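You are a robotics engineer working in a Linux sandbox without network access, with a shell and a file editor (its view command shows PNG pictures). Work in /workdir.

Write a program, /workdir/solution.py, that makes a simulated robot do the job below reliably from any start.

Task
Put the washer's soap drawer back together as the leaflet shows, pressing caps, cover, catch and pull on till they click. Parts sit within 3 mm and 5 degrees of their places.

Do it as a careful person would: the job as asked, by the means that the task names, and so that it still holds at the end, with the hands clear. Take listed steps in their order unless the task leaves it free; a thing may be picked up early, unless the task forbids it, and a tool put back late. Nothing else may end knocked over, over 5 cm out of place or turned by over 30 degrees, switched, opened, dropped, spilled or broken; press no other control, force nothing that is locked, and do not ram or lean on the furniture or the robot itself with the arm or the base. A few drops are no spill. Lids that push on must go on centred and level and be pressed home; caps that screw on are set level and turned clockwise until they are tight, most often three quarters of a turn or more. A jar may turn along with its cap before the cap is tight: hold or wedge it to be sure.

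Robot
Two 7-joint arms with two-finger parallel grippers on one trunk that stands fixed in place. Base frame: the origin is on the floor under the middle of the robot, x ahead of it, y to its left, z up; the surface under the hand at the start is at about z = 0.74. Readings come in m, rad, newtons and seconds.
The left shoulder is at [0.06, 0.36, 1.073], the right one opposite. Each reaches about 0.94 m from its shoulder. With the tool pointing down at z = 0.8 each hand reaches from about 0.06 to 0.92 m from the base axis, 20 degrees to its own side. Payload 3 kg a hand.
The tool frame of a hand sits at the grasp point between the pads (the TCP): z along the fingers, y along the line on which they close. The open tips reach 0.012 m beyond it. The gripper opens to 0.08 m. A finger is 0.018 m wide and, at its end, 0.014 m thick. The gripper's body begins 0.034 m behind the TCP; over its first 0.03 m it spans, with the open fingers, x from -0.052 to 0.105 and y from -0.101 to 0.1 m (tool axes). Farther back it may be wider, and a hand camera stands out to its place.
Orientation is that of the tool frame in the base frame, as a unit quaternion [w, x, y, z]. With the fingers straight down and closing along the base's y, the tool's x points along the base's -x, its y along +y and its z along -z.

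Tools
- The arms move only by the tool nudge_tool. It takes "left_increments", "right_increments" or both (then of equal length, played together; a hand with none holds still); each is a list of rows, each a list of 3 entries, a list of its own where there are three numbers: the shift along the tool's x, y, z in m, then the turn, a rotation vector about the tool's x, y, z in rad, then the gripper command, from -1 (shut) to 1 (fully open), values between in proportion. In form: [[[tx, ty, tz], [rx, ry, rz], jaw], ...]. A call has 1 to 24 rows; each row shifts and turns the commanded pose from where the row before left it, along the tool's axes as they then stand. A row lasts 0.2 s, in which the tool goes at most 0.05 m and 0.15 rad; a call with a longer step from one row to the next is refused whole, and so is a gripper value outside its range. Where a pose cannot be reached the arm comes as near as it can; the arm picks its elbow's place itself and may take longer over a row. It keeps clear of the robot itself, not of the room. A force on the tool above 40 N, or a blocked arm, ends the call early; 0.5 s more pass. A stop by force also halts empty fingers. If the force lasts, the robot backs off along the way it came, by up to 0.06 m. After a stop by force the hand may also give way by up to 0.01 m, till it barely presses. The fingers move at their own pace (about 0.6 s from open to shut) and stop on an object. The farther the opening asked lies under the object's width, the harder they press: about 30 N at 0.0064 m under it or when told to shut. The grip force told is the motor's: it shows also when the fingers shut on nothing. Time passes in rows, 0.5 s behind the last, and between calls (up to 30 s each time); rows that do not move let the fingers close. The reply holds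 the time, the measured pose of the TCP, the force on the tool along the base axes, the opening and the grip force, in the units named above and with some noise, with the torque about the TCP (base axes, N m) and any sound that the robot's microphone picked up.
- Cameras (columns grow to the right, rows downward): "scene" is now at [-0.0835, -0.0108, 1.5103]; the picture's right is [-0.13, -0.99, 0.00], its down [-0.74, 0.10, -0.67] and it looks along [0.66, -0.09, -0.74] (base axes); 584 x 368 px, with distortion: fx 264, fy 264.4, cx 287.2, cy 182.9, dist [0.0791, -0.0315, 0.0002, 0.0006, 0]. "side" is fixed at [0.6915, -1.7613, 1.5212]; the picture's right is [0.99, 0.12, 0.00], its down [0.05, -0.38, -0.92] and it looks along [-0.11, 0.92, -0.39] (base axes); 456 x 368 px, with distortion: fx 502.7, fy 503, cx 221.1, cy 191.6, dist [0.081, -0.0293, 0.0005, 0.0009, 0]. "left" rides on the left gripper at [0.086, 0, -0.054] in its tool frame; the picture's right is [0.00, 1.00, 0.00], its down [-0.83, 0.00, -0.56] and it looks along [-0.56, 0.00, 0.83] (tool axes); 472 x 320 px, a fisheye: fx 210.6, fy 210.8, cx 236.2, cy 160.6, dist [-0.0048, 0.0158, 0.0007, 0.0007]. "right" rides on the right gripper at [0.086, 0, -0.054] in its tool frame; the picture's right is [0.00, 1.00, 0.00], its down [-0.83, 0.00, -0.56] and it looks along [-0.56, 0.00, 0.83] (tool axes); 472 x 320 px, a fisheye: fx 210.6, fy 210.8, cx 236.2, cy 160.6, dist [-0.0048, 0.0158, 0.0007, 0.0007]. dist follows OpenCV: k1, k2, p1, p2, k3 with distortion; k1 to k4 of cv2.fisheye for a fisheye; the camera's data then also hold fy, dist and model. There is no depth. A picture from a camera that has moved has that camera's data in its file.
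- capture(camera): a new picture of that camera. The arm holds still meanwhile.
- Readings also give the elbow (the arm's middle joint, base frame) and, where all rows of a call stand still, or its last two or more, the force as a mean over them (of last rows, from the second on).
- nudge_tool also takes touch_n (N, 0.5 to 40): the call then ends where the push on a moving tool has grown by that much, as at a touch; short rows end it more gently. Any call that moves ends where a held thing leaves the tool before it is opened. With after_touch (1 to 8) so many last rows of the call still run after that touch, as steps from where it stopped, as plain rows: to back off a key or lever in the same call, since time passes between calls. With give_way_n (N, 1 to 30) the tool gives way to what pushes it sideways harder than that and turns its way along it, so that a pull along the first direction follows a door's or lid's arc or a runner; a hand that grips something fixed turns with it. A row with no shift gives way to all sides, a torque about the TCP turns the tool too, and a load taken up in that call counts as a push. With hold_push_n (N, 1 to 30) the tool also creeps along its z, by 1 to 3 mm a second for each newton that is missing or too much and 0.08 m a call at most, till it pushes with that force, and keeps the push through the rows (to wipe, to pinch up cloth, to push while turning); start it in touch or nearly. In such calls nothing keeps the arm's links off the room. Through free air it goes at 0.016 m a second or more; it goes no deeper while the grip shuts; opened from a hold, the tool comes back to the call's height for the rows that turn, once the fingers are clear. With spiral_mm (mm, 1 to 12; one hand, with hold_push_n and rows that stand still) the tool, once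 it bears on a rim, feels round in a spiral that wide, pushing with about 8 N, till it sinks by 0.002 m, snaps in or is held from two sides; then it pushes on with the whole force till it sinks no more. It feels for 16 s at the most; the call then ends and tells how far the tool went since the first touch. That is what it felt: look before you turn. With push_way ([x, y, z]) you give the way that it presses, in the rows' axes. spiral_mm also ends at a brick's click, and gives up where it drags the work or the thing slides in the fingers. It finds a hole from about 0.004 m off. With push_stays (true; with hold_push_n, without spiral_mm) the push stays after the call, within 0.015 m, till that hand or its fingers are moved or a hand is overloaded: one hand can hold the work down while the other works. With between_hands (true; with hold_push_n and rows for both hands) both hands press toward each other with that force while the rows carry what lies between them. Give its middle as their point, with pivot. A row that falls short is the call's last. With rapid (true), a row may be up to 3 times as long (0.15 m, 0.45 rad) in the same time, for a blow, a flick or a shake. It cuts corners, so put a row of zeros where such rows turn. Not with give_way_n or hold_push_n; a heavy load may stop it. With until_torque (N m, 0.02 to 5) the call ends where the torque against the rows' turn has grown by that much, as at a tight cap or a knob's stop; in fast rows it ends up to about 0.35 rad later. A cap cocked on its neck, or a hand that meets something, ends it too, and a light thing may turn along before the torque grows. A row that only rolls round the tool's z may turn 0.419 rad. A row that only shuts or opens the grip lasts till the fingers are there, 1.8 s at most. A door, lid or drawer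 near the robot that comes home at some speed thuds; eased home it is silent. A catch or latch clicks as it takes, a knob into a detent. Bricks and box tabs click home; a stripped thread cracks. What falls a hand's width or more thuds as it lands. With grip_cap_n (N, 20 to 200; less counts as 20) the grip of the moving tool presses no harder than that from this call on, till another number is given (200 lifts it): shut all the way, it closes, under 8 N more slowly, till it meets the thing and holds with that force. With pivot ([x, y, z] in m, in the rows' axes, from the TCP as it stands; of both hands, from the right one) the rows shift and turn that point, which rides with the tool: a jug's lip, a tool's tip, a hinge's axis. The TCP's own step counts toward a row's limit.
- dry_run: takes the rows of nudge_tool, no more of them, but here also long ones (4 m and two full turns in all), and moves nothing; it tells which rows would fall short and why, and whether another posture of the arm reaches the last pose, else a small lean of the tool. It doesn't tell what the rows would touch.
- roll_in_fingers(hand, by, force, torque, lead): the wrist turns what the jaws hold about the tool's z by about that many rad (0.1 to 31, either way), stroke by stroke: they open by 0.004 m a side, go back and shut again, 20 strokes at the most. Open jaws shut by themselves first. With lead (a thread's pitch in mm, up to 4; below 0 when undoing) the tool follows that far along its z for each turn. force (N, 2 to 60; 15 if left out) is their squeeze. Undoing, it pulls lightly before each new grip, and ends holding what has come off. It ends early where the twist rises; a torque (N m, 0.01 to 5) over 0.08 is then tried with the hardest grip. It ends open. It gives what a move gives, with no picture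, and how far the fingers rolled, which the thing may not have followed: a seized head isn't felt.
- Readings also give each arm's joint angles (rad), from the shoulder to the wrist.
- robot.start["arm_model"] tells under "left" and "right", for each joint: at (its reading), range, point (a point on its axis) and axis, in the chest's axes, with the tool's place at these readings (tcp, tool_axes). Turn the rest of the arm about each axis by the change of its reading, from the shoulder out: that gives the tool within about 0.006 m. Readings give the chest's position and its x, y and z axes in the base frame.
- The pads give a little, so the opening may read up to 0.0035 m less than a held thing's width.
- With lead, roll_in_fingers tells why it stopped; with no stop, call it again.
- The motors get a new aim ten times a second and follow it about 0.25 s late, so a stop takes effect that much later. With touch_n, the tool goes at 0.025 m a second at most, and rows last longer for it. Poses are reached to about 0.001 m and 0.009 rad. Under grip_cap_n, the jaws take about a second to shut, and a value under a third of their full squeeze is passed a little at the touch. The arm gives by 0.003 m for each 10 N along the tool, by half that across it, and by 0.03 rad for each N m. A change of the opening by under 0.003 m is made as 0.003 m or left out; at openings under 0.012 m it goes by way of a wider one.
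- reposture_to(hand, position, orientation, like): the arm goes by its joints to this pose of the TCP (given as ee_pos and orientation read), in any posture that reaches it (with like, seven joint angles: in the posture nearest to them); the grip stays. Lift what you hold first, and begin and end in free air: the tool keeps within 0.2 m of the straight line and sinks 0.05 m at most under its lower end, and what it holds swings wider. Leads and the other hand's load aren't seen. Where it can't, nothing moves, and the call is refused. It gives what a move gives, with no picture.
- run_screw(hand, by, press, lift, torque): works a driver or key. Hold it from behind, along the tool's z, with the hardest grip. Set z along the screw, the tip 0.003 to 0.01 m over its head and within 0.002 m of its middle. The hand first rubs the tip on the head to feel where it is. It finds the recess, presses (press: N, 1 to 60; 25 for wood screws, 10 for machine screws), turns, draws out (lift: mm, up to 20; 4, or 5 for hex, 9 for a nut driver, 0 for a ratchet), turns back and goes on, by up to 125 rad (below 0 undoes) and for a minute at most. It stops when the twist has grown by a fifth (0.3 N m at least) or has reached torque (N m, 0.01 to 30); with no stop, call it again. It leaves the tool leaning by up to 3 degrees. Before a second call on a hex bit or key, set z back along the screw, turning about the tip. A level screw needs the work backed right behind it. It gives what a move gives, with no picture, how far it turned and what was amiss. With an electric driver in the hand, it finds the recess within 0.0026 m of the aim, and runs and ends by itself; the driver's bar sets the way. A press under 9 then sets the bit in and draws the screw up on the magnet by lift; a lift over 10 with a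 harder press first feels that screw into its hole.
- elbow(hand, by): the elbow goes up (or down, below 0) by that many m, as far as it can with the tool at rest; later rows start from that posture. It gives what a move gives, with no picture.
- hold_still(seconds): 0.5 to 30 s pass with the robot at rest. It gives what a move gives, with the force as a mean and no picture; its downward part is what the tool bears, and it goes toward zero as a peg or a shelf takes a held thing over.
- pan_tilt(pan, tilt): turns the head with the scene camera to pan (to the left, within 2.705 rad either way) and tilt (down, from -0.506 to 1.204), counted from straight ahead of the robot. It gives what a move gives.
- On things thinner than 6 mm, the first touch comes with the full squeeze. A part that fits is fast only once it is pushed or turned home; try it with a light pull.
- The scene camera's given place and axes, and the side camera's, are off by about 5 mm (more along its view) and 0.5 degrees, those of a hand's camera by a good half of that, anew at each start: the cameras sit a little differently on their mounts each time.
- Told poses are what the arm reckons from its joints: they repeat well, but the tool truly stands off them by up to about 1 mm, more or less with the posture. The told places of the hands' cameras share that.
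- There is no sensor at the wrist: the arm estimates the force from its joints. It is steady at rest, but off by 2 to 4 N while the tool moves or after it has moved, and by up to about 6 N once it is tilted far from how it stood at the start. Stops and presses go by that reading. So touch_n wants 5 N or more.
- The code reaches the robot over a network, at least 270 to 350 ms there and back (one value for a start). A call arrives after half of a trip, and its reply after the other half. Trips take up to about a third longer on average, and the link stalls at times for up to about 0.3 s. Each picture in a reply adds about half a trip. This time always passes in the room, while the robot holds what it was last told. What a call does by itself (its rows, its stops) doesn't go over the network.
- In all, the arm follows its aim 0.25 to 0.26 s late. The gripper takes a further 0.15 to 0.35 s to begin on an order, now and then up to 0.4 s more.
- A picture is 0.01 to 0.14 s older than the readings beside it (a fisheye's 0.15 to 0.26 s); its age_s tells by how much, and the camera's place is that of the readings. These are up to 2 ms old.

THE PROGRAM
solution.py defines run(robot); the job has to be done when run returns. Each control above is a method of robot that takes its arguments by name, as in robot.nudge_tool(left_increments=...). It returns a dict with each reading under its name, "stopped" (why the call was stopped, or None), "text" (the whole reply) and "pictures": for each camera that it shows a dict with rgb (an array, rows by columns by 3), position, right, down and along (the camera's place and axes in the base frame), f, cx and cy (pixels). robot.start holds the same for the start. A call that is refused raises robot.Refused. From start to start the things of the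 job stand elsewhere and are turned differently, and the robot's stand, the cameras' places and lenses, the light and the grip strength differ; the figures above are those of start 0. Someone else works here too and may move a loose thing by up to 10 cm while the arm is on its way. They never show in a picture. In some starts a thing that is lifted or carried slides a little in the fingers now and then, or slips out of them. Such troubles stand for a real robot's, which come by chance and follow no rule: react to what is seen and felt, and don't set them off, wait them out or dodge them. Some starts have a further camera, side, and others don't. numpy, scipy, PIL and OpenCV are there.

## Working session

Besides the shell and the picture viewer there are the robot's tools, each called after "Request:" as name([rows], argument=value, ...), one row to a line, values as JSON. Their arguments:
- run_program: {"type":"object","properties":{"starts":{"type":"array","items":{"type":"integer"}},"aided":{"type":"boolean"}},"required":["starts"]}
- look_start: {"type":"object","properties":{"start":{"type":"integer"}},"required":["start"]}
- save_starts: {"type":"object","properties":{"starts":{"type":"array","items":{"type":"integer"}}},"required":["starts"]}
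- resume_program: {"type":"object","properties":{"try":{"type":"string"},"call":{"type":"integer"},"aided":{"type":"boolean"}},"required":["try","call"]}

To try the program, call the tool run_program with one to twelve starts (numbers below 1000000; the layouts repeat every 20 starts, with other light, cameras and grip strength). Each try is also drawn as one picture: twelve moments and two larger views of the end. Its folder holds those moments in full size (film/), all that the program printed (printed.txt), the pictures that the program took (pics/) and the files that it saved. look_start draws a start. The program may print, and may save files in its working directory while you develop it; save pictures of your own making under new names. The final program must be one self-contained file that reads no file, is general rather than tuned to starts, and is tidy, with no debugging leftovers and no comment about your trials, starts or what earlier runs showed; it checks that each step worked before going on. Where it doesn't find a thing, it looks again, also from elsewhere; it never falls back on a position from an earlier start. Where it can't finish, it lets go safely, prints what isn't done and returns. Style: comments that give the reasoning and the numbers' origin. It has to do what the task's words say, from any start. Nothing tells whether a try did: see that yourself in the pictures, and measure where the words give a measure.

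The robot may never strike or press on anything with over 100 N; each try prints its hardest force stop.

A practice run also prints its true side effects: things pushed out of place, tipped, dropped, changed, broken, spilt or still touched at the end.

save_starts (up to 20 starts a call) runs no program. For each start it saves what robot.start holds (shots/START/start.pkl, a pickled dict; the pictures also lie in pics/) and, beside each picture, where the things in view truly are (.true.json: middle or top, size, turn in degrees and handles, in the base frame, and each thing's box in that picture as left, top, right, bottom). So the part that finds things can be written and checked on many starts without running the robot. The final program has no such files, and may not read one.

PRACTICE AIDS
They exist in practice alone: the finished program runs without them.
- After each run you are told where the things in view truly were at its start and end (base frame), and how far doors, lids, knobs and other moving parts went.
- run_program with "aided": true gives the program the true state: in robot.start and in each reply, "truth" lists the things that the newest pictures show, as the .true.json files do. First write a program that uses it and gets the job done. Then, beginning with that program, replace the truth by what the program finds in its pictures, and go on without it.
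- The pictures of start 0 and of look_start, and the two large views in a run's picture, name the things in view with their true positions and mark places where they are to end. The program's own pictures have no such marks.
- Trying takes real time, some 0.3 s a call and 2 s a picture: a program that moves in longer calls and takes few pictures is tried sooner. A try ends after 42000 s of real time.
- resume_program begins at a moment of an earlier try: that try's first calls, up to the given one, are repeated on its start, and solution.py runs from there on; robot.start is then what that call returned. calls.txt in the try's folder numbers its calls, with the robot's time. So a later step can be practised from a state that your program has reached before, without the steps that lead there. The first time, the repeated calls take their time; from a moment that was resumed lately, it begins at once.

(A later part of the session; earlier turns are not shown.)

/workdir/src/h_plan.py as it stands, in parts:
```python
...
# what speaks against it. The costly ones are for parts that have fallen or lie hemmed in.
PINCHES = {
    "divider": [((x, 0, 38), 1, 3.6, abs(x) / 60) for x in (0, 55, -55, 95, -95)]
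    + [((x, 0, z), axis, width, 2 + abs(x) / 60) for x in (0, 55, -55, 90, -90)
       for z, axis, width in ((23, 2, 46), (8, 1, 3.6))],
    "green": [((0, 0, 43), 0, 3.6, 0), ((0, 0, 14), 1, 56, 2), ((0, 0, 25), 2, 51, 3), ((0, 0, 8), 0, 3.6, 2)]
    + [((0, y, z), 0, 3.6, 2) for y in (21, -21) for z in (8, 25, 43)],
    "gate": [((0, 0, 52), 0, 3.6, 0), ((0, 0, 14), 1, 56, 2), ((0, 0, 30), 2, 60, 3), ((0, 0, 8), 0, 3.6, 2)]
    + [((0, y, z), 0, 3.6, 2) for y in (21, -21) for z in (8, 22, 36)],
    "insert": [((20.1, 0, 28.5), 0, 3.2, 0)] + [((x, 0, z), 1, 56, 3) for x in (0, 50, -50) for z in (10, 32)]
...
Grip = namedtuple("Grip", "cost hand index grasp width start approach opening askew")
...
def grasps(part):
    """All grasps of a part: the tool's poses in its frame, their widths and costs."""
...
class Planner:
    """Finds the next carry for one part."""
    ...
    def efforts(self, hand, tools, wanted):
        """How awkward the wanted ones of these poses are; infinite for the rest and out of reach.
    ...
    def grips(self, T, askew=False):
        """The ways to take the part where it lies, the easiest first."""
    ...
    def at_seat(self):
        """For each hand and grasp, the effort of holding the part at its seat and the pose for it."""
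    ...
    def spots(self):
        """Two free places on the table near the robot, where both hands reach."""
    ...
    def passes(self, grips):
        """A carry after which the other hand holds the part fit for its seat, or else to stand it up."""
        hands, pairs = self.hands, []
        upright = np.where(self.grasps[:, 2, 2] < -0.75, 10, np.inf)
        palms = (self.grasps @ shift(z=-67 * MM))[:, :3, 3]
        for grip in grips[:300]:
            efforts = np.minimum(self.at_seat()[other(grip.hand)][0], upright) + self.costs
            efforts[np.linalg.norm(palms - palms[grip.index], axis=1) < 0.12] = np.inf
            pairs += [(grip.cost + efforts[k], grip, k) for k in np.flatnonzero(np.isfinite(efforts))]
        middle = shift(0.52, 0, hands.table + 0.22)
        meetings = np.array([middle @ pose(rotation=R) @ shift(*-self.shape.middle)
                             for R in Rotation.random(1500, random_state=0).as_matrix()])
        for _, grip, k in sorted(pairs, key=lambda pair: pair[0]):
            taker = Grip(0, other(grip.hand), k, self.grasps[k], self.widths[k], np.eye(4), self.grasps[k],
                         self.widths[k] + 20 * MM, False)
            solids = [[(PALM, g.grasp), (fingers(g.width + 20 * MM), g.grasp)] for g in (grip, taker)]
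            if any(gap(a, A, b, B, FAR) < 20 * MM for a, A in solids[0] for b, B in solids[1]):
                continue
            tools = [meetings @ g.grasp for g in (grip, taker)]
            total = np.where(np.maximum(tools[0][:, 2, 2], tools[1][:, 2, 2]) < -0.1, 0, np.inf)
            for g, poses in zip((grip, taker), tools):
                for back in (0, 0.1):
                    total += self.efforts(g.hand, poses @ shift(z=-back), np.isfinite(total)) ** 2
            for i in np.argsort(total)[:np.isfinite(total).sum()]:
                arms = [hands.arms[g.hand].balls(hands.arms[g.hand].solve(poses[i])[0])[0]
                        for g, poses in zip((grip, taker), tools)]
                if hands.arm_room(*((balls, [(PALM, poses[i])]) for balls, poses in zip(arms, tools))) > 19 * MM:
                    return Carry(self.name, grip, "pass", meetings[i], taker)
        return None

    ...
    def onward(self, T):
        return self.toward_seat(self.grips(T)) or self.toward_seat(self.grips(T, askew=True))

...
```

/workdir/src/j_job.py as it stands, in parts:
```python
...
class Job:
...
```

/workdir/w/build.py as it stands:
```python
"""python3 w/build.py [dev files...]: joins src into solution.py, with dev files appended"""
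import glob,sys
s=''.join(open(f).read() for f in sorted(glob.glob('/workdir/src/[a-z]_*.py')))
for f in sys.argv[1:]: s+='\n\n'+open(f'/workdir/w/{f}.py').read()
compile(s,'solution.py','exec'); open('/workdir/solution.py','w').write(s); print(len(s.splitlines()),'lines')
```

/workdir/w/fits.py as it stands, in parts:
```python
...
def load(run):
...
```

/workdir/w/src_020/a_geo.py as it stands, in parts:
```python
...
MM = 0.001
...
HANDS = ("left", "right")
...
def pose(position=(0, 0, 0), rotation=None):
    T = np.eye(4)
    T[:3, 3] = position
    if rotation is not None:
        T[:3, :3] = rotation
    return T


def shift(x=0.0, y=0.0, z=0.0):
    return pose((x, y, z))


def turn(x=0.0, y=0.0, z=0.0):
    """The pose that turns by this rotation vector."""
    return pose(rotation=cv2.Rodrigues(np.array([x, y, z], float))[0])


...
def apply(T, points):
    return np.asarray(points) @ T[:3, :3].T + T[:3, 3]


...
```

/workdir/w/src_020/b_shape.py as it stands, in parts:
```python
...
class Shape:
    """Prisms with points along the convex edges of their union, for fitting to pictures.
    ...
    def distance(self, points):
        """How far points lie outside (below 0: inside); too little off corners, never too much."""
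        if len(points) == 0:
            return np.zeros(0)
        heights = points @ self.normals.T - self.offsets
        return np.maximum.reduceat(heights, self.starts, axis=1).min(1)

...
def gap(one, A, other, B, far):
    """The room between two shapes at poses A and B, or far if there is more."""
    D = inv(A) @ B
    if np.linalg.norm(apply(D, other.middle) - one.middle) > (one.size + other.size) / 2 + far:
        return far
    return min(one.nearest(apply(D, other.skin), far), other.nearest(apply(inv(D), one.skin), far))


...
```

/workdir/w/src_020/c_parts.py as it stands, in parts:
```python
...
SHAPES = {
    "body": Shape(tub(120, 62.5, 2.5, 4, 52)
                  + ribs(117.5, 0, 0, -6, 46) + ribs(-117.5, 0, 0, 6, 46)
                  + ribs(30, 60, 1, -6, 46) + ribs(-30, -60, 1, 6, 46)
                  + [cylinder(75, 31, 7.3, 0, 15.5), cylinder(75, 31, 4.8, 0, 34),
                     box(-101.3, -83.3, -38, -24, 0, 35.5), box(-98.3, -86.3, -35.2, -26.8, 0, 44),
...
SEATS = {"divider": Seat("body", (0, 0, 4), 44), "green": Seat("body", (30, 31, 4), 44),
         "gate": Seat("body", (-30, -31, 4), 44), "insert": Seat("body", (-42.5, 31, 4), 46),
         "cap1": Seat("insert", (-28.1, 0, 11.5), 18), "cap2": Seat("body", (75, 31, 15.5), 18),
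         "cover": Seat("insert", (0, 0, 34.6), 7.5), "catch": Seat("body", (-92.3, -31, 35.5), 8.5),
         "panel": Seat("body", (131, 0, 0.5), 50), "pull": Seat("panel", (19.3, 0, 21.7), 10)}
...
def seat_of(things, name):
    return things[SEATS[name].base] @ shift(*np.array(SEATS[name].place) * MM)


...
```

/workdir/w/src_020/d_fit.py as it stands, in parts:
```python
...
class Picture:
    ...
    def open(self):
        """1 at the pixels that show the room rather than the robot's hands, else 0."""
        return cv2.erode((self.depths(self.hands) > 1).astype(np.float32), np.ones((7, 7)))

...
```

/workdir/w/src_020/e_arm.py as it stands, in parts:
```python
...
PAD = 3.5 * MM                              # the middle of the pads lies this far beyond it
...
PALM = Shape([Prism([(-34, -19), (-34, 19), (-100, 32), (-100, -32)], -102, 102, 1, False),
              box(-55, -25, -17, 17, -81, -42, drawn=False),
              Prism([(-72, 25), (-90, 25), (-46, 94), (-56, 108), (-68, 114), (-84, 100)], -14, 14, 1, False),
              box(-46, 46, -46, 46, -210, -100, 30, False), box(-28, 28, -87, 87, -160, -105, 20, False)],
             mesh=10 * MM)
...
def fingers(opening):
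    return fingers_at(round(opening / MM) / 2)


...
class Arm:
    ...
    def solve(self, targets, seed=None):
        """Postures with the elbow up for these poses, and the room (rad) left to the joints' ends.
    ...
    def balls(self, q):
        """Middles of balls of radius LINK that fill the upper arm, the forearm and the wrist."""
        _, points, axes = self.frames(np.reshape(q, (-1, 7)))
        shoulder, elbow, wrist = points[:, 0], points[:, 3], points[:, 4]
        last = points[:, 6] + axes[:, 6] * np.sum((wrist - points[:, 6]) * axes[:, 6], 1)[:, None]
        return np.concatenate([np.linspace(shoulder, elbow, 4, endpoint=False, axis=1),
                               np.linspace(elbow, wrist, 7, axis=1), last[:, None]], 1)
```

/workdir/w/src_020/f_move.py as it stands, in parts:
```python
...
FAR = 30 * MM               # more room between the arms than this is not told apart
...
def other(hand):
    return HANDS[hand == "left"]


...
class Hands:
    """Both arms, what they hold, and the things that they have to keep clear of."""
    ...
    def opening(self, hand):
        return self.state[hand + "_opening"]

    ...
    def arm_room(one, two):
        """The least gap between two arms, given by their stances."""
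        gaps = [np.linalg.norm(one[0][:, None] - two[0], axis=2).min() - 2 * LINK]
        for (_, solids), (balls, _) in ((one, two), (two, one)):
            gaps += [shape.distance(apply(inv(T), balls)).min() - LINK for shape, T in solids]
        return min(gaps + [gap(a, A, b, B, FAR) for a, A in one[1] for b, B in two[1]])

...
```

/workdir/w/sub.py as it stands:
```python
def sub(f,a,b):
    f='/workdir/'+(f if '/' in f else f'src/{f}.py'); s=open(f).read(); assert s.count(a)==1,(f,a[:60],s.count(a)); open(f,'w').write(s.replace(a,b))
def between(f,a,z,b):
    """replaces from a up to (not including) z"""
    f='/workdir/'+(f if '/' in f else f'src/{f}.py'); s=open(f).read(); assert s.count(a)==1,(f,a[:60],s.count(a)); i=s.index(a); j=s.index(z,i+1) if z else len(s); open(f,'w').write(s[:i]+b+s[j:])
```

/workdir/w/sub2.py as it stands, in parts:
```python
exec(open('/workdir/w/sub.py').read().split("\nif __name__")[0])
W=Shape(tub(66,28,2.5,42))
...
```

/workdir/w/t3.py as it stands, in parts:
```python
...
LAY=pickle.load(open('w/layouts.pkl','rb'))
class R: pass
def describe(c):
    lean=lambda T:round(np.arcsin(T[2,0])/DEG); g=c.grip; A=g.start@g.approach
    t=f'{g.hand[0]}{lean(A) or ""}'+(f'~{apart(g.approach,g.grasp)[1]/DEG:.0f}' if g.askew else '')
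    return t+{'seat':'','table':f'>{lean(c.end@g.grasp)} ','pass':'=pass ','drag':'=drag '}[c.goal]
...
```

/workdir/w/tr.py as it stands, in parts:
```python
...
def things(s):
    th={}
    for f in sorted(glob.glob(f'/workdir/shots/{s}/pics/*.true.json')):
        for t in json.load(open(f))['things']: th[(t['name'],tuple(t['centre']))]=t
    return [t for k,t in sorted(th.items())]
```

```bash
cd /workdir; (timeout 560 python3 w/t23.py 1 40 > /tmp/a1.txt 2>&1 & timeout 560 python3 w/t23.py 2 40 > /tmp/a2.txt 2>&1; wait); cat /tmp/a1.txt /tmp/a2.txt
```

```text
61 far parts
9 gate 0 [0.72 0.1 ] reach 0.71 l>0 l>0 l>0 l>0 l>0 l>0 l>0 LOOP 93
9 catch 2 [ 0.82 -0.01] reach 0.83 r37 1
3 cap2 2 [ 0.78 -0.31] reach 0.72 r-30>45 l-20>55 l 7
9 green 0 [0.75 0.21] reach 0.71 l>0 l>0 l>0 l>0 l>0 l>0 l>0 LOOP 94
11 pull 2 [ 0.86 -0.39] reach 0.80 r-15=pass  1
11 pull 1 [ 0.91 -0.31] reach 0.85 r-30~40>-30 l30=pass  3
4 cap2 0 [0.86 0.24] reach 0.81 l-10>-10 l-20>55 l 5
9 green 0 [0.74 0.22] reach 0.70 l>0 l>0 l>0 l>0 l>0 l>0 l>0 LOOP 91
18 pull 0 [ 0.79 -0.19] reach 0.75 r 0
4 cover 0 [ 0.87 -0.3 ] reach 0.81 r-10 1
1 cap2 2 [ 0.83 -0.27] reach 0.77 r-25>50 l-20>55 l 5
6 cap1 1 [0.76 0.3 ] reach 0.71 l 1
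0 insert 1 [ 0.79 -0.4 ] reach 0.73 r=pass  3
11 catch 0 [0.82 0.04] reach 0.82 l-15 1
9 divider 1 [0.97 0.15] reach 0.93 FAIL 20
4 cap1 2 [0.79 0.08] reach 0.78 l-30>45 l-20>55 l 5
11 pull 0 [ 0.84 -0.31] reach 0.78 r 0
0 cap2 1 [ 0.79 -0.19] reach 0.75 r 1
14 cover 0 [ 0.81 -0.38] reach 0.75 r 0
8 panel 1 [ 0.79 -0.56] reach 0.76 r=pass  1
9 gate 0 [0.69 0.1 ] reach 0.68 l>0 l>0 l>0 l>0 l>0 l>0 l>0 LOOP 89
7 cap1 0 [0.7 0. ] reach 0.73 l-10>-10 l45>-35 l 6
10 cap2 2 [0.78 0.22] reach 0.73 l50>-25 r-20>55 l 5
17 pull 2 [ 0.72 -0.11] reach 0.71 r-15=pass  1
16 divider 0 [0.79 0.1 ] reach 0.77 l 0
2 cap2 0 [0.89 0.17] reach 0.86 l-30>0 r-20>55 r 5
4 catch 3 [ 0.74 -0.25] reach 0.68 r-30>58 r42 1
14 cover 0 [ 0.87 -0.36] reach 0.81 r30>30 r 1
9 divider 0 [1.01 0.11] reach 0.98 l45>45 r 1
11 cover 2 [ 0.78 -0.21] reach 0.74 r=pass  3
1 pull 1 [ 0.73 -0.02] reach 0.75 l=pass  1
15 cover 1 [ 0.85 -0.43] reach 0.80 r-15~24=pass  1
13 pull 0 [0.71 0.01] reach 0.74 l 0
19 cap2 2 [ 0.82 -0.11] reach 0.80 r-30>45 l-20>55 l 5
14 catch 1 [0.77 0.16] reach 0.73 l-10>-10 l44>-35 l 4
10 cap1 2 [0.79 0.16] reach 0.76 l-30>45 r45>-30 l 5
11 divider 0 [0.79 0.3 ] reach 0.73 l 0
3 pull 1 [ 0.74 -0.18] reach 0.70 r=pass  1
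18 insert 1 [ 0.74 -0.  ] reach 0.77 r=pass  1
1 cap2 0 [ 0.8  -0.33] reach 0.74 r>0 l-20>55 l 6
61 far parts
16 divider 1 [0.84 0.06] reach 0.83 r-17=pass  2
18 pull 1 [ 0.81 -0.12] reach 0.79 r15=pass  1
2 cap1 1 [0.78 0.14] reach 0.75 l 1
16 divider 1 [0.83 0.1 ] reach 0.81 l-2=pass  1
1 pull 2 [ 0.79 -0.02] reach 0.80 l15=pass  1
4 catch 0 [ 0.81 -0.15] reach 0.77 r 1
5 divider 1 [0.83 0.31] reach 0.77 l-2=pass  0
15 cap1 1 [0.77 0.07] reach 0.77 l 1
19 catch 0 [ 0.77 -0.18] reach 0.73 r 0
16 panel 2 [ 0.73 -0.71] reach 0.75 r~12=pass  2
11 cover 1 [ 0.79 -0.08] reach 0.78 r15~24=pass  4
1 cap2 1 [ 0.83 -0.31] reach 0.77 r 1
10 cap1 2 [0.77 0.21] reach 0.73 l-30>45 r45>-30 l 6
5 catch 0 [ 0.7  -0.05] reach 0.71 l 0
5 catch 3 [ 0.75 -0.04] reach 0.76 l-30>58 l42 1
1 cap2 0 [ 0.82 -0.34] reach 0.76 r>0 l-20>55 l 7
1 cap1 1 [ 0.73 -0.18] reach 0.70 r5 1
0 insert 1 [ 0.82 -0.32] reach 0.76 r=pass  3
19 catch 2 [ 0.76 -0.1 ] reach 0.74 r-3>-3 r37 2
1 pull 1 [0.71 0.  ] reach 0.74 l-30=pass  0
4 cover 2 [ 0.84 -0.32] reach 0.78 r=pass  2
19 cap2 0 [ 0.79 -0.14] reach 0.76 r-30~60>45 l 8
9 catch 1 [ 0.84 -0.06] reach 0.83 r-15>-15 l44>-35 r 5
11 cap2 2 [ 0.72 -0.01] reach 0.74 l-35>45 l45>-35 l 6
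1 cap1 2 [ 0.73 -0.15] reach 0.70 r45>-30 l-20>55 l 6
2 cap2 2 [0.87 0.18] reach 0.83 l-30>45 r-20>55 r 7
9 catch 0 [ 0.81 -0.07] reach 0.80 r-5 1
9 insert 0 [ 0.83 -0.35] reach 0.77 r 0
9 pull 0 [ 0.88 -0.21] reach 0.84 r-35 0
9 divider 0 [0.93 0.17] reach 0.89 l23~46>25 r 7
4 catch 0 [ 0.77 -0.18] reach 0.74 r 1
19 cap2 0 [ 0.81 -0.19] reach 0.77 r-15>-15 l-20>55 l 7
9 cap2 2 [0.81 0.04] reach 0.82 r50>-25 l-20>55 l 7
2 cap1 1 [0.77 0.11] reach 0.76 l 1
19 cap2 1 [ 0.78 -0.09] reach 0.77 r 1
18 insert 2 [0.78 0.02] reach 0.80 l=pass  1
1 cover 1 [ 0.94 -0.37] reach 0.88 r30=drag [ 0.86 -0.4 ]r30~31=pass  5
5 cover 2 [ 0.73 -0.27] reach 0.67 r=pass  3
9 gate 0 [0.72 0.13] reach 0.70 l>0 l>0 l>0 l>0 l>0 l>0 l>0 LOOP 89
3 pull 0 [ 0.79 -0.11] reach 0.77 r 0
```

```bash
cd /workdir; cat > w/t24.py <<'EOF'
"""is there a route from a free spot for every rest of every part? layouts..."""
exec(open('/workdir/w/t3.py').read().split("if __name__")[0])
def hands_of(s,things):
    r=R(); r.start=pickle.load(open(f'shots/{s}/start.pkl','rb')); h=Hands(r); h.things.update(things); return h
only=sys.argv[1].split(',') if sys.argv[1]!='all' else list(SEATS)
for s in map(int,sys.argv[2:]):
    h=hands_of(s,LAY[s]); out=[]
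    for n in SEATS:
        for j,rest in enumerate(rests(kind(n)) if n in only else []):
            P=Planner(h,n); T=next(P.spots())@turn(z=1+s)@rest; h.things[n]=T; t=time.time(); c=P.onward(T)
            if len(only)<4 or not c: out.append(f'{n}{j}:'+(describe(c).strip() if c else 'FAIL')+f'({time.time()-t:.0f})')
        h.things[n]=seat_of(h.things,n)
    print(s,*out,flush=True)
EOF
(timeout 570 python3 w/t24.py green,gate 0 1 2 3 4 5 6 7 8 9 > /tmp/a1.txt 2>&1 & timeout 570 python3 w/t24.py green,gate 10 11 12 13 14 15 16 17 18 19 > /tmp/a2.txt 2>&1; wait); cat /tmp/a1.txt /tmp/a2.txt
```

```text
0 green0:FAIL(13) gate0:FAIL(12)
1 green0:FAIL(12) gate0:FAIL(11)
2 green0:FAIL(12) gate0:FAIL(11)
3 green0:FAIL(12) gate0:FAIL(12)
4 green0:FAIL(13) gate0:FAIL(12)
5 green0:FAIL(10) gate0:FAIL(9)
6 green0:FAIL(13) gate0:FAIL(12)
7 green0:FAIL(11) gate0:FAIL(11)
8 green0:FAIL(13) gate0:FAIL(12)
9 green0:FAIL(12) gate0:FAIL(11)
10 green0:FAIL(11) gate0:FAIL(11)
11 green0:FAIL(12) gate0:FAIL(11)
12 green0:FAIL(12) gate0:FAIL(11)
13 green0:FAIL(11) gate0:FAIL(12)
14 green0:FAIL(12) gate0:FAIL(12)
15 green0:FAIL(12) gate0:FAIL(11)
16 green0:FAIL(12) gate0:FAIL(11)
17 green0:FAIL(12) gate0:FAIL(11)
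18 green0:FAIL(12) gate0:FAIL(12)
19 green0:FAIL(10) gate0:FAIL(10)
```

```bash
cd /workdir; grep -l "CARRY \(green\|gate\).* pass" runs/*/out.txt; grep -h "CARRY \(green\|gate\).* \(pass\|table\)" runs/*/out.txt | tail -12; cat > w/t25.py <<'EOF'
exec(open('/workdir/w/t24.py').read().split("only=")[0])
s=3; h=hands_of(s,LAY[s]); h.things['divider']=seat_of(h.things,'divider')
for n in ('green','gate'):
    P=Planner(h,n); T=next(P.spots())@turn(z=1)@rests(n)[0]; h.things[n]=T
    G=P.grips(T); print(n,len(G))
    fin={hd:P.at_seat()[hd][0] for hd in HANDS}; palms=(P.grasps@shift(z=-67*MM))[:,:3,3]
    seen=set()
    for g in G:
        if g.index in seen: continue
        seen.add(g.index)
        ks=np.flatnonzero(np.isfinite(fin[other(g.hand)])); 
        rows=[(min(gap(a,A,b,B,FAR) for a,A in [(PALM,g.grasp),(fingers(g.width+w*MM),g.grasp)] for b,B in [(PALM,P.grasps[k]),(fingers(P.widths[k]+w*MM),P.grasps[k])]),np.linalg.norm(palms[k]-palms[g.index]),k,w) for k in ks[::3] for w in (20,)]
        b=max(rows); print(' ',g.hand,'w %.0f'%(g.width*1e3),g.grasp[:3,3]*1e3,g.grasp[:3,2],'best gap %.1f palms %.0f'%(b[0]*1e3,b[1]*1e3),P.grasps[b[2]][:3,3]*1e3,P.grasps[b[2]][:3,2],'max palms %.0f'%(1e3*max(r[1] for r in rows)))
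    h.things[n]=seat_of(h.things,n)
EOF
timeout 500 python3 w/t25.py | cut -c1-170 | head -50
```

```text
runs/018_start186/out.txt
runs/018_start189/out.txt
[322] CARRY gate right pitch 0>0 table askew False width 60 open 80 t=892
[349] CARRY gate left pitch -1>0 table askew False width 60 open 80 t=998
[187] CARRY gate left pitch -6>-47 pass askew False width 56 open 72 t=485
[160] CARRY green left pitch 14>-62 pass askew False width 56 open 80 t=486
[318] CARRY gate right pitch 0>0 table askew False width 56 open 80 t=874
[347] CARRY gate left pitch 0>0 table askew False width 56 open 80 t=951
[421] CARRY gate right pitch 0>0 table askew False width 56 open 80 t=1119
[447] CARRY gate right pitch 0>0 table askew False width 56 open 80 t=1205
green 16
  left w 56 [-11.5   0.   14. ] [ 1.  0. -0.] best gap 11.5 palms 127 [ 0.   0.  46.5] [ 0.  0. -1.] max palms 127
  left w 56 [-11.5   0.   14. ] [ 1.  0. -0.] best gap 4.7 palms 120 [ 0.    2.87 45.01] [ 0.   -0.82 -0.57] max palms 127
  left w 56 [11.5  0.  14. ] [-1.  0. -0.] best gap 4.7 palms 120 [ 0.    2.87 45.01] [ 0.   -0.82 -0.57] max palms 127
  left w 56 [11.5  0.  14. ] [-1.  0. -0.] best gap 11.5 palms 127 [ 0.   0.  46.5] [ 0.  0. -1.] max palms 127
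  left w 51 [-11.5   0.   25. ] [1. 0. 0.] best gap -9.5 palms 114 [ 0.    2.87 45.01] [ 0.   -0.82 -0.57] max palms 118
  left w 51 [-11.5   0.   25. ] [1. 0. 0.] best gap -9.5 palms 114 [ 0.    2.87 45.01] [ 0.   -0.82 -0.57] max palms 118
  left w 51 [11.5  0.  25. ] [-1. -0.  0.] best gap -9.5 palms 114 [ 0.   -2.87 45.01] [ 0.    0.82 -0.57] max palms 118
  left w 51 [11.5 -0.  25. ] [-1.  0.  0.] best gap -9.5 palms 114 [ 0.    2.87 45.01] [ 0.   -0.82 -0.57] max palms 118
gate 16
  left w 56 [-11.5   0.   14. ] [ 1.  0. -0.] best gap 16.5 palms 140 [ 0.   0.  63.5] [ 0.  0. -1.] max palms 140
  left w 56 [-11.5   0.   14. ] [ 1.  0. -0.] best gap 10.6 palms 129 [ 0.    9.96 57.75] [ 0.   -0.87 -0.5 ] max palms 140
  left w 56 [11.5  0.  14. ] [-1.  0. -0.] best gap 10.6 palms 129 [ 0.    9.96 57.75] [ 0.   -0.87 -0.5 ] max palms 140
  left w 56 [11.5  0.  14. ] [-1.  0. -0.] best gap 16.5 palms 140 [ 0.   0.  63.5] [ 0.  0. -1.] max palms 140
  left w 60 [-11.5   0.   30. ] [1. 0. 0.] best gap 1.5 palms 119 [ 0.   10.42 56.86] [ 0.   -0.91 -0.42] max palms 128
  left w 60 [-11.5   0.   30. ] [1. 0. 0.] best gap 1.5 palms 119 [ 0.   10.42 56.86] [ 0.   -0.91 -0.42] max palms 128
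  left w 60 [11.5  0.  30. ] [-1. -0.  0.] best gap 1.5 palms 119 [ 0.   10.42 56.86] [ 0.   -0.91 -0.42] max palms 128
  left w 60 [11.5 -0.  30. ] [-1.  0.  0.] best gap 1.5 palms 119 [ 0.   10.42 56.86] [ 0.   -0.91 -0.42] max palms 128
```

```bash
cd /workdir; grep -A14 "CARRY \(green\|gate\).* pass" runs/018_start186/out.txt runs/018_start189/out.txt -h | cut -c1-260; grep -n "gap(a, A, b, B, FAR) <\|arm_room(\*\|for pitch in range\|for back in (0, 4" runs/018_start186/solution.py w/src_019/h_plan.py | cut -c1-220
```

```text
[187] CARRY gate left pitch -6>-47 pass askew False width 56 open 72 t=485
  [195] in fingers 0.93 off nominal [-7.1  1.   1.7 -0.5  0.  -0.4] err [ 0.5 -0.1  0.6]
  [195] hand_over fit gate moved [ 0.2  2.2 -0.6  0.5  0.2 -0.1] sup [0.97 0.97] [241 136] err [ 1.4 -1.9  0.8]
  [198] close True 3.5 of 3.6
[203] CARRY gate right pitch 0>0 seat askew False width 4 open 24 t=533
  [206] in fingers 0.87 off nominal [-0.6 -1.3  0.   0.2 -2.  -0.4] err [ 0.8 -1.4  0.2]
  [206] locate body 0.00/0.00 moved 2.8 up [ 0. -0.  1.] err [ 2.4 -0.1 -1.3]
  [213] in fingers 0.87 off nominal [-1.9 -0.9  0.   0.2 -1.  -0.4] err [ 1.1 -0.8 -0.9]
  [213] relate fit gate moved [-0.1 -0.1  0.1 -0.  -0.1  0.1] sup [0.96 0.86] [154 120] err [ 1.2 -0.8 -0.8]
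  [213] relate fit body moved [ 0. -0.  0. -0.  0.  0.] sup [0.87 0.79] [1131  629] err [ 2.   0.1 -1.1]
  [217] sink left 0.6 xy [0.3 1.5] stop
  [226] locate body 0.00/0.00 moved 0.5 up [ 0. -0.  1.] err [ 1.8  0.6 -1.2]
  [226] locate gate 0.88/0.00 moved 0.9 up [0. 0. 1.] err [ 1.6 -0.3 -1.4]
  [226] at seat up -0.3 0.6° clicked True presses 0
[226] DONE gate t=596
--
[160] CARRY green left pitch 14>-62 pass askew False width 56 open 80 t=486
  [169] in fingers 0.57 off nominal [-2.1 -0.7  1.6  0.5  0.1 -0.1] err [-0.7 -3.7  1.9]
  [169] hand_over fit green moved [ 1.4  0.   0.  -0.1 -0.2 -0.4] sup [0.34 0.98] [209 131] err [-1.2 -3.8  0.8]
  [172] close True 3.5 of 3.6
[177] CARRY green right pitch 0>0 seat askew False width 4 open 24 t=537
  [180] in fingers 0.81 off nominal [ 1.4  1.3  0.3 -0.2  2.7  0.7] err [ 1.4 -2.6  3. ]
  [180] locate body 0.00/0.00 moved 3.3 up [-0. -0.  1.] err [-0.6 -2.2  0.6]
  [187] in fingers 0.84 off nominal [ 0.5  1.4  1.5 -0.2  0.8  0.7] err [ 1.1 -1.7  2.1]
  [187] relate fit green moved [-0.2  0.2 -0.2  0.  -0.1  0. ] sup [0.89 0.9 ] [153 100] err [ 0.9 -1.8  1.9]
  [187] relate fit body moved [ 0.  -0.   0.   0.   0.1 -0. ] sup [0.84 0.79] [879 676] err [-0.4 -2.4  0.7]
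  [190] in fingers 0.84 off nominal [ 0.2  1.3  2.2 -0.3  0.7  0.6] err [ 1.1 -2.2  1.5]
  [190] relate fit green moved [-0.1  0.1 -0.1 -0.  -0.1 -0. ] sup [0.89 0.89] [156 101] err [ 0.9 -2.3  1.4]
  [190] relate fit body moved [-0.  -0.  -0.   0.   0.1 -0. ] sup [0.85 0.8 ] [893 676] err [-0.4 -2.6  0.5]
  [194] sink left 0.9 xy [1.5 0.2] stop
  [203] locate body 0.00/0.00 moved 1.6 up [-0.  0.  1.] err [-0.4 -2.   0.4]
runs/018_start186/solution.py:1313:            for pitch in range(-180, 180, 15 if cost > 1 else 5):
runs/018_start186/solution.py:1314:                for back in (0, 4, 8):
runs/018_start186/solution.py:1481:            if any(gap(a, A, b, B, FAR) < 20 * MM for a, A in solids[0] for b, B in solids[1]):
runs/018_start186/solution.py:1491:                if hands.arm_room(*((balls, [(PALM, poses[i])]) for balls, poses in zip(arms, tools))) > 19 * MM:
w/src_019/h_plan.py:53:            for pitch in range(-180, 180, 15 if cost > 1 else 5):
w/src_019/h_plan.py:54:                for back in (0, 4, 8):
w/src_019/h_plan.py:221:            if any(gap(a, A, b, B, FAR) < 20 * MM for a, A in solids[0] for b, B in solids[1]):
w/src_019/h_plan.py:231:                if hands.arm_room(*((balls, [(PALM, poses[i])]) for balls, poses in zip(arms, tools))) > 19 * MM:
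```

```bash
cd /workdir; cat > w/t25.py <<'EOF'
exec(open('/workdir/w/t24.py').read().split("only=")[0])
s=3; h=hands_of(s,LAY[s]); h.things['divider']=seat_of(h.things,'divider')
for n in ('green','gate'):
    P=Planner(h,n); T=next(P.spots())@turn(z=1)@rests(n)[0]; h.things[n]=T
    G=P.grips(T); print(n,len(G))
    palms=(P.grasps@shift(z=-67*MM))[:,:3,3]
    meetings=np.array([shift(0.52,0,0.96)@pose(rotation=R_)@shift(*-P.shape.middle) for R_ in Rotation.random(1500,random_state=0).as_matrix()])
    for g in G:
        o=other(g.hand); ks=np.flatnonzero(np.isfinite(P.at_seat()[o][0]))
        rows=sorted([(min(gap(a,A,b,B,FAR) for a,A in [(PALM,g.grasp),(fingers(g.width+20*MM),g.grasp)] for b,B in [(PALM,P.grasps[k]),(fingers(P.widths[k]+20*MM),P.grasps[k])]),k) for k in ks if abs(P.grasps[k][1,2])<0.3])[::-1]
        if rows[0][0]<0.015: continue
        for gp,k in rows[:2]:
            tools=[meetings@g.grasp,meetings@P.grasps[k]]; total=np.where(np.maximum(tools[0][:,2,2],tools[1][:,2,2])<-0.1,0,np.inf); c=[np.isfinite(total).sum()]
            for hd,poses in zip((g.hand,o),tools):
                for back in (0,0.1): total+=P.efforts(hd,poses@shift(z=-back),np.isfinite(total))**2; c.append(np.isfinite(total).sum())
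            rooms=[h.arm_room(*((h.arms[hd].balls(h.arms[hd].solve(p[i])[0])[0],[(PALM,p[i])]) for hd,p in zip((g.hand,o),tools))) for i in np.flatnonzero(np.isfinite(total))]
            print(' ',g.hand,g.grasp[:3,3]*1e3,g.grasp[:3,0],'gap %.1f'%(gp*1e3),P.grasps[k][:3,3]*1e3,np.array(c),np.sort(rooms)[::-1][:3]*1e3)
    h.things[n]=seat_of(h.things,n)
EOF
timeout 500 python3 w/t25.py | cut -c1-170 | head -50
```

```text
green 16
  left [-11.5   0.   14. ] [-0.  0. -1.] gap 15.5 [ 0.    2.   54.33] [301 211 176 138 110] [15.51 15.51 15.51]
  left [-11.5   0.   14. ] [-0.  0. -1.] gap 15.5 [ 0.    1.   54.46] [304 216 180 141 112] [17.67 17.67 17.67]
  left [11.5  0.  14. ] [ 0.  0. -1.] gap 15.5 [ 0.    2.   54.33] [308 225 184 128 107] [15.51 15.51 15.51]
  left [11.5  0.  14. ] [ 0.  0. -1.] gap 15.5 [ 0.    1.   54.46] [304 217 180 128 110] [17.67 17.67 17.67]
  right [-11.5   0.   14. ] [-0.  0. -1.] gap 15.5 [ 0.    2.   54.33] [301 200 168 120  99] [15.51 15.51 15.51]
  right [-11.5   0.   14. ] [-0.  0. -1.] gap 15.5 [ 0.    1.   54.46] [304 199 168 114 100] [17.67 17.67 17.67]
  right [11.5  0.  14. ] [ 0.  0. -1.] gap 15.5 [ 0.    2.   54.33] [308 215 160 127  99] [15.51 15.51 15.51]
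  right [11.5  0.  14. ] [ 0.  0. -1.] gap 15.5 [ 0.    1.   54.46] [304 213 161 130 104] [17.67 17.67 17.67]
gate 16
  left [-11.5   0.   14. ] [-0.  0. -1.] gap 16.5 [ 0.   0.  63.5] [297 218 183 143 111] [28.5 28.5 28.5]
  left [-11.5   0.   14. ] [-0.  0. -1.] gap 16.5 [ 0.   0.  63.5] [297 218 183 115  93] [28.5 28.5 28.5]
  left [11.5  0.  14. ] [ 0.  0. -1.] gap 16.5 [ 0.   0.  63.5] [301 215 181 127 106] [28.5 28.5 28.5]
  left [11.5  0.  14. ] [ 0.  0. -1.] gap 16.5 [ 0.   0.  63.5] [301 215 181 146 116] [28.5 28.5 28.5]
  right [-11.5   0.   14. ] [-0.  0. -1.] gap 16.5 [ 0.   0.  63.5] [297 191 163 115  96] [28.5 28.5 28.5]
  right [-11.5   0.   14. ] [-0.  0. -1.] gap 16.5 [ 0.   0.  63.5] [297 191 163 132 107] [28.5 28.5 28.5]
  right [11.5  0.  14. ] [ 0.  0. -1.] gap 16.5 [ 0.   0.  63.5] [301 215 163 136 108] [28.5 28.5 28.5]
  right [11.5  0.  14. ] [ 0.  0. -1.] gap 16.5 [ 0.   0.  63.5] [301 215 163 132 104] [28.5 28.5 28.5]
```

```bash
cd /workdir; cat > /tmp/e.py <<'EOF'
exec(open('/workdir/w/sub.py').read())
sub('h_plan','''    "green": [((0, 0, 43), 0, 3.6, 0), ((0, 0, 14), 1, 56, 2), ((0, 0, 25), 2, 51, 3), ((0, 0, 8), 0, 3.6, 2)]
''','''    "green": [((0, 0, 43), 0, 3.6, 0), ((0, 0, 25), 2, 51, 3), ((0, 0, 8), 0, 3.6, 2), *BY_THE_SIDES]
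''')
sub('h_plan','''    "gate": [((0, 0, 52), 0, 3.6, 0), ((0, 0, 14), 1, 56, 2), ((0, 0, 30), 2, 60, 3), ((0, 0, 8), 0, 3.6, 2)]
''','''    "gate": [((0, 0, 52), 0, 3.6, 0), ((0, 0, 30), 2, 60, 3), ((0, 0, 8), 0, 3.6, 2), *BY_THE_SIDES]
''')
sub('h_plan','''PINCHES = {
''','''# A plate that lies flat is taken by its sides, near its foot: that leaves its top to the other hand.
BY_THE_SIDES = [((0, 0, 14), 1, 56, 2), ((0, 0, 7), 1, 56, 2)]
PINCHES = {
''')
EOF
python3 /tmp/e.py; (timeout 575 python3 w/t24.py all 0 1 2 3 4 5 6 7 8 9 > /tmp/a1.txt 2>&1 & timeout 575 python3 w/t24.py all 10 11 12 13 14 15 16 17 18 19 > /tmp/a2.txt 2>&1; wait); cat /tmp/a1.txt /tmp/a2.txt
```

```text
0 green0:FAIL(20) gate0:FAIL(17)
1 green0:FAIL(19) gate0:FAIL(17)
2 green0:FAIL(20) gate0:FAIL(19)
3 green0:FAIL(19) gate0:FAIL(19)
4 green0:FAIL(21) gate0:FAIL(21)
5 green0:FAIL(16) gate0:FAIL(15)
6 green0:FAIL(22) gate0:FAIL(21)
7 green0:FAIL(18) gate0:FAIL(17)
10 green0:FAIL(16) gate0:FAIL(17)
11 green0:FAIL(19) gate0:FAIL(17)
12 green0:FAIL(20) gate0:FAIL(16)
13 green0:FAIL(18) gate0:FAIL(18)
14 green0:FAIL(20) gate0:FAIL(18)
15 green0:FAIL(20) gate0:FAIL(19)
16 green0:FAIL(20) gate0:FAIL(18)
17 green0:FAIL(20) gate0:FAIL(18)
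```

```bash
cd /workdir; timeout 500 python3 w/t25.py | cut -c1-170 | grep -v right | awk 'NR<=14'; cat > /tmp/c.py <<'EOF'
exec(open('/workdir/w/lib.py').read())
for n in ('green','gate'):
    G,W,C=grasps(n)
    for g,w,c in zip(G,W,C):
        if abs(w-0.056)<1e-4 and g[0,2]>0.95 and g[1,1]>0: print(n,g[:3,3]*1e3,g[:3,2],'touch %.0f'%(20/((c-2)%0.4 or 1e-9)), 'c %.2f'%c)
EOF
python3 /tmp/c.py
```

```text
green 24
  left [-11.5   0.   14. ] [-0.  0. -1.] gap 15.5 [ 0.    2.   54.33] [301 211 176 138 110] [15.51 15.51 15.51]
  left [-11.5   0.   14. ] [-0.  0. -1.] gap 15.5 [ 0.    1.   54.46] [304 216 180 141 112] [17.67 17.67 17.67]
  left [11.5  0.  14. ] [ 0.  0. -1.] gap 15.5 [ 0.    2.   54.33] [308 225 184 128 107] [15.51 15.51 15.51]
  left [11.5  0.  14. ] [ 0.  0. -1.] gap 15.5 [ 0.    1.   54.46] [304 217 180 128 110] [17.67 17.67 17.67]
  left [-11.5   0.    7. ] [-0.  0. -1.] gap 15.5 [ 0.    2.98 54.11] [304 210 177 136 105] [20.03 20.03 20.03]
  left [-11.5   0.    7. ] [-0.  0. -1.] gap 15.5 [ 0.    1.94 50.24] [304 210 177 138 106] [16.17 16.17 16.17]
  left [11.5  0.   7. ] [ 0.  0. -1.] gap 15.5 [ 0.    2.98 54.11] [309 228 188 131 111] [20.03 20.03 20.03]
  left [11.5  0.   7. ] [ 0.  0. -1.] gap 15.5 [ 0.    1.94 50.24] [309 228 188 132 111] [16.17 16.17 16.17]
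gate 24
  left [-11.5   0.   14. ] [-0.  0. -1.] gap 16.5 [ 0.   0.  63.5] [297 218 183 143 111] [28.5 28.5 28.5]
  left [-11.5   0.   14. ] [-0.  0. -1.] gap 16.5 [ 0.   0.  63.5] [297 218 183 115  93] [28.5 28.5 28.5]
  left [11.5  0.  14. ] [ 0.  0. -1.] gap 16.5 [ 0.   0.  63.5] [301 215 181 127 106] [28.5 28.5 28.5]
  left [11.5  0.  14. ] [ 0.  0. -1.] gap 16.5 [ 0.   0.  63.5] [301 215 181 146 116] [28.5 28.5 28.5]
green [-3.38  0.   13.09] [0.97 0.   0.26] touch 70 c 2.29
green [-7.24  0.   12.06] [0.97 0.   0.26] touch 70 c 2.69
green [-11.11   0.    11.02] [0.97 0.   0.26] touch 263 c 3.28
green [-3.5  0.  14. ] [ 1.  0. -0.] touch 54 c 2.37
green [-7.5  0.  14. ] [ 1.  0. -0.] touch 54 c 2.77
green [-11.5   0.   14. ] [ 1.  0. -0.] touch 129 c 3.36
green [-3.38  0.   14.91] [ 0.97  0.   -0.26] touch 70 c 2.29
green [-7.24  0.   15.94] [ 0.97  0.   -0.26] touch 70 c 2.69
green [-11.11   0.    16.98] [ 0.97  0.   -0.26] touch 263 c 3.28
green [-3.38  0.    6.09] [0.97 0.   0.26] touch 57 c 2.35
green [-7.24  0.    5.06] [0.97 0.   0.26] touch 57 c 2.75
green [-3.5  0.   7. ] [ 1.  0. -0.] touch 450 c 2.44
green [-7.5  0.   7. ] [ 1.  0. -0.] touch 450 c 2.84
green [-11.5   0.    7. ] [ 1.  0. -0.] touch 75 c 3.47
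green [-3.38  0.    7.91] [ 0.97  0.   -0.26] touch 57 c 2.35
green [-7.24  0.    8.94] [ 0.97  0.   -0.26] touch 57 c 2.75
green [-11.11   0.     9.98] [ 0.97  0.   -0.26] touch 228 c 3.29
gate [-3.38  0.   13.09] [0.97 0.   0.26] touch 70 c 2.29
gate [-7.24  0.   12.06] [0.97 0.   0.26] touch 70 c 2.69
gate [-11.11   0.    11.02] [0.97 0.   0.26] touch 263 c 3.28
gate [-3.5  0.  14. ] [ 1.  0. -0.] touch 54 c 2.37
gate [-7.5  0.  14. ] [ 1.  0. -0.] touch 54 c 2.77
gate [-11.5   0.   14. ] [ 1.  0. -0.] touch 129 c 3.36
gate [-3.38  0.   14.91] [ 0.97  0.   -0.26] touch 70 c 2.29
gate [-7.24  0.   15.94] [ 0.97  0.   -0.26] touch 70 c 2.69
gate [-11.11   0.    16.98] [ 0.97  0.   -0.26] touch 263 c 3.28
gate [-3.38  0.    6.09] [0.97 0.   0.26] touch 60 c 2.33
gate [-7.24  0.    5.06] [0.97 0.   0.26] touch 60 c 2.73
gate [-11.11   0.     4.02] [0.97 0.   0.26] touch 89 c 3.42
gate [-3.5  0.   7. ] [ 1.  0. -0.] touch 450 c 2.44
gate [-7.5  0.   7. ] [ 1.  0. -0.] touch 450 c 2.84
gate [-11.5   0.    7. ] [ 1.  0. -0.] touch 75 c 3.47
gate [-3.38  0.    7.91] [ 0.97  0.   -0.26] touch 60 c 2.33
gate [-7.24  0.    8.94] [ 0.97  0.   -0.26] touch 60 c 2.73
gate [-11.11   0.     9.98] [ 0.97  0.   -0.26] touch 263 c 3.28
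```

```bash
cd /workdir; cat > /tmp/e.py <<'EOF'
exec(open('/workdir/w/sub.py').read())
sub('h_plan','((0, 0, 7), 1, 56, 2)]','((0, 0, 6), 1, 56, 2)]')
sub('h_plan','''        for _, grip, k in sorted(pairs, key=lambda pair: pair[0]):
            taker = Grip(0, other(grip.hand), k, self.grasps[k], self.widths[k], np.eye(4), self.grasps[k],
                         self.widths[k] + 20 * MM, False)
            solids = [[(PALM, g.grasp), (fingers(g.width + 20 * MM), g.grasp)] for g in (grip, taker)]
''','''        # On a small part the hands keep their 20 mm apart only if the taker comes with a narrow opening.
        for play, (_, grip, k) in product((20 * MM, 10 * MM), sorted(pairs, key=lambda pair: pair[0])):
            taker = Grip(0, other(grip.hand), k, self.grasps[k], self.widths[k], np.eye(4), self.grasps[k],
                         self.widths[k] + play, False)
            solids = [[(PALM, g.grasp), (fingers(g.width + more), g.grasp)]
                      for g, more in ((grip, 20 * MM), (taker, play))]
''')
EOF
python3 /tmp/e.py; (timeout 575 python3 w/t24.py green,gate 0 1 2 3 4 5 6 7 8 9 > /tmp/a1.txt 2>&1 & timeout 575 python3 w/t24.py green,gate 10 11 12 13 14 15 16 17 18 19 > /tmp/a2.txt 2>&1; wait); cat /tmp/a1.txt /tmp/a2.txt; cat w/ddrop.py
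```

```text
0 green0:FAIL(22) gate0:r=pass(1)
1 green0:FAIL(20) gate0:r=pass(1)
2 green0:FAIL(21) gate0:r=pass(1)
3 green0:FAIL(20) gate0:l=pass(1)
4 green0:FAIL(23) gate0:l=pass(1)
5 green0:FAIL(18) gate0:r=pass(1)
6 green0:FAIL(24) gate0:r=pass(1)
7 green0:FAIL(21) gate0:r=pass(1)
8 green0:FAIL(24) gate0:r=pass(1)
9 green0:FAIL(22) gate0:l=pass(1)
10 green0:FAIL(17) gate0:l=pass(1)
11 green0:FAIL(19) gate0:l=pass(1)
12 green0:FAIL(21) gate0:l=pass(1)
13 green0:FAIL(19) gate0:r=pass(1)
14 green0:FAIL(21) gate0:l=pass(1)
15 green0:FAIL(21) gate0:r=pass(1)
16 green0:FAIL(22) gate0:l=pass(1)
17 green0:FAIL(23) gate0:l=pass(1)
18 green0:FAIL(22) gate0:l=pass(1)
19 green0:FAIL(18) gate0:r=pass(1)
# practice only: lets go of each part once, somewhere on its way to the seat
_rng=[None]; _dropped={}
_follow=Hands.follow
def _drop_follow(self,hand,poses):
    import sys
    load=self.held[hand]
    if _rng[0] is None: _rng[0]=np.random.default_rng(int(abs(self.robot.start['left_ee_pos'][0])*1e4))
    who=sys._getframe(3).f_code.co_name
    if poses and load and who=='align' and load.name not in _dropped:
        _dropped[load.name]=True
        if _rng[0].random()<DROP_CHANCE:
            far=np.array([np.linalg.norm((T-poses[-1])[:2,3]) for T in poses])
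            k=max(8,int(np.argmax(far<=_rng[0].uniform(*DROP_RANGE)+1e-4)))
            _follow(self,hand,poses[:k+1]); say(f'[{_n()}] DROP {load.name} {far[k]*1e3:.0f} mm from the seat')
            self.held[hand]=None; self.jaws(hand,load.grip.width+0.02); self.held[hand]=load; self.jaws(hand,0)
    return _follow(self,hand,poses)
Hands.follow=_drop_follow
DROP_CHANCE=0.5; DROP_RANGE=(0.0,0.25)
_fit_part=Job.fit_part
def _go_on(self,name):
    ok=SEATS[name].base in ('body',*self.eyes.fitted) and _fit_part(self,name)
    if not ok:
        if any(self.hands.held.values()): self.finish()
        self.unsure=True
    return ok or name!='divider'
Job.fit_part=_go_on
ROUNDS=9
```

```bash
cd /workdir; cat > /tmp/c.py <<'EOF'
exec(open('/workdir/w/lib.py').read())
G,W,C=grasps('green')
gs=[g for g,w in zip(G,W) if abs(w-0.056)<1e-4 and g[0,2]>0.99 and g[2,0]<0 and g[0,3]<-0.011 and g[2,3]<0.01]
ks=[g for g,w in zip(G,W) if w<0.01 and g[2,2]<-0.9 and abs(g[1,3])<0.006 and g[2,3]>0.05 and g[0,1]>0]
names=['palm','box','cam','wrist','knob']
for g in gs:
  for k in ks:
    parts=lambda w:[(n,Shape([p],mesh=3*MM)) for n,p in zip(names,PALM.prisms)]+[('fingers',fingers(w))]
    rows=sorted((round(gap(a,g,b,k,0.05)*1e3,1),n,m) for n,a in parts(0.076) for m,b in parts(0.0136))
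    print(g[:3,3]*1e3,k[:3,3]*1e3,k[:3,2],rows[:3])
EOF
python3 /tmp/c.py | cut -c1-200
```

```text
(no output)
```

```bash
cd /workdir; python3 - <<'EOF'
exec(open('/workdir/w/lib.py').read())
for n in ('green','gate'):
  G,W,C=grasps(n)
  print(n,sorted({tuple((g[:3,3]*1e3).round(1).tolist()) for g,w in zip(G,W) if abs(w-0.056)<1e-4 and g[0,2]>0.99}))
sh=SHAPES['green']; pad = np.mgrid[-8.5:9, 0:1, -4.5:12].reshape(3, -1).T * MM
for z in (4,5,6,7,8):
  T=pose((0,0,z*MM),np.c_[(0,0,-1),(0,1,0),(1,0,0)])@shift(z=-PAD-8*MM)
  print(z,np.sum(sh.distance(apply(T@shift(y=27.3*MM),pad))<0))
EOF
```

```text
green [(-11.5, 0.0, 14.0), (-7.5, 0.0, 6.0), (-7.5, 0.0, 14.0), (-3.5, 0.0, 6.0), (-3.5, 0.0, 14.0)]
gate [(-11.5, 0.0, 14.0), (-7.5, 0.0, 6.0), (-7.5, 0.0, 14.0), (-3.5, 0.0, 6.0), (-3.5, 0.0, 14.0)]
4 24
5 26
6 28
7 30
8 32
```

```bash
cd /workdir; sed -i 's/((0, 0, 6), 1, 56, 2)\]/((0, 0, 8), 1, 56, 2)]/' src/h_plan.py; python3 /tmp/c.py | cut -c1-200 | head -14; timeout 300 python3 w/t24.py green,gate 0 1 2
```

```text
[-11.5   0.    8. ] [ 0.    4.86 53.42] [ 0.   -0.42 -0.91] [(np.float64(15.7), 'box', 'palm'), (np.float64(20.5), 'box', 'fingers'), (np.float64(24.5), 'palm', 'fingers')]
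[-11.5   0.    8. ] [ 0.    2.57 50.05] [ 0.   -0.34 -0.94] [(np.float64(13.5), 'box', 'palm'), (np.float64(20.5), 'box', 'fingers'), (np.float64(24.3), 'wrist', 'palm')]
[-11.5   0.    8. ] [ 0.    3.93 53.81] [ 0.   -0.34 -0.94] [(np.float64(16.4), 'box', 'palm'), (np.float64(20.5), 'box', 'fingers'), (np.float64(24.5), 'palm', 'fingers')]
[-11.5   0.    8. ] [ 0.    1.94 50.24] [ 0.   -0.26 -0.97] [(np.float64(15.2), 'box', 'palm'), (np.float64(20.5), 'box', 'fingers'), (np.float64(24.5), 'palm', 'fingers')]
[-11.5   0.    8. ] [ 0.    2.98 54.11] [ 0.   -0.26 -0.97] [(np.float64(19.0), 'box', 'palm'), (np.float64(20.5), 'box', 'fingers'), (np.float64(24.5), 'palm', 'fingers')]
[-11.5   0.    8. ] [ 0.    1.3  50.39] [ 0.   -0.17 -0.98] [(np.float64(17.6), 'box', 'palm'), (np.float64(20.5), 'box', 'fingers'), (np.float64(24.5), 'palm', 'fingers')]
[-11.5   0.    8. ] [ 0.    2.   54.33] [ 0.   -0.17 -0.98] [(np.float64(20.5), 'box', 'fingers'), (np.float64(21.5), 'box', 'palm'), (np.float64(24.5), 'palm', 'fingers')]
[-11.5   0.    8. ] [ 0.    0.65 50.47] [ 0.   -0.09 -1.  ] [(np.float64(19.7), 'box', 'palm'), (np.float64(20.5), 'box', 'fingers'), (np.float64(24.5), 'palm', 'fingers')]
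[-11.5   0.    8. ] [ 0.    1.   54.46] [ 0.   -0.09 -1.  ] [(np.float64(20.5), 'box', 'fingers'), (np.float64(23.7), 'box', 'palm'), (np.float64(24.5), 'palm', 'fingers')]
[-11.5   0.    8. ] [ 0.   0.  50.5] [ 0.  0. -1.] [(np.float64(20.5), 'box', 'fingers'), (np.float64(21.5), 'box', 'palm'), (np.float64(24.5), 'palm', 'fingers')]
[-11.5   0.    8. ] [ 0.   0.  54.5] [ 0.  0. -1.] [(np.float64(20.5), 'box', 'fingers'), (np.float64(24.5), 'palm', 'fingers'), (np.float64(25.5), 'box', 'palm')]
[-11.5   0.    8. ] [ 0.   -0.65 50.47] [ 0.    0.09 -1.  ] [(np.float64(19.7), 'box', 'palm'), (np.float64(20.5), 'box', 'fingers'), (np.float64(24.5), 'palm', 'fingers')]
[-11.5   0.    8. ] [ 0.   -1.   54.46] [ 0.    0.09 -1.  ] [(np.float64(20.5), 'box', 'fingers'), (np.float64(23.7), 'box', 'palm'), (np.float64(24.5), 'palm', 'fingers')]
[-11.5   0.    8. ] [ 0.   -1.3  50.39] [ 0.    0.17 -0.98] [(np.float64(17.6), 'box', 'palm'), (np.float64(20.5), 'box', 'fingers'), (np.float64(24.5), 'palm', 'fingers')]
0 green0:r=pass(2) gate0:r=pass(1)
1 green0:r=pass(1) gate0:r=pass(1)
2 green0:r=pass(2) gate0:r=pass(1)
```

```bash
cd /workdir; cat > w/dfirst.py <<'EOF'
# practice only: stops after a given part
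_fp=Job.fit_part
Job.fit_part=lambda self,name:_fp(self,name) and name!=LAST
LAST='divider'
EOF
python3 w/build.py dlog dtrace dfirst
```

```text
2478 lines
```

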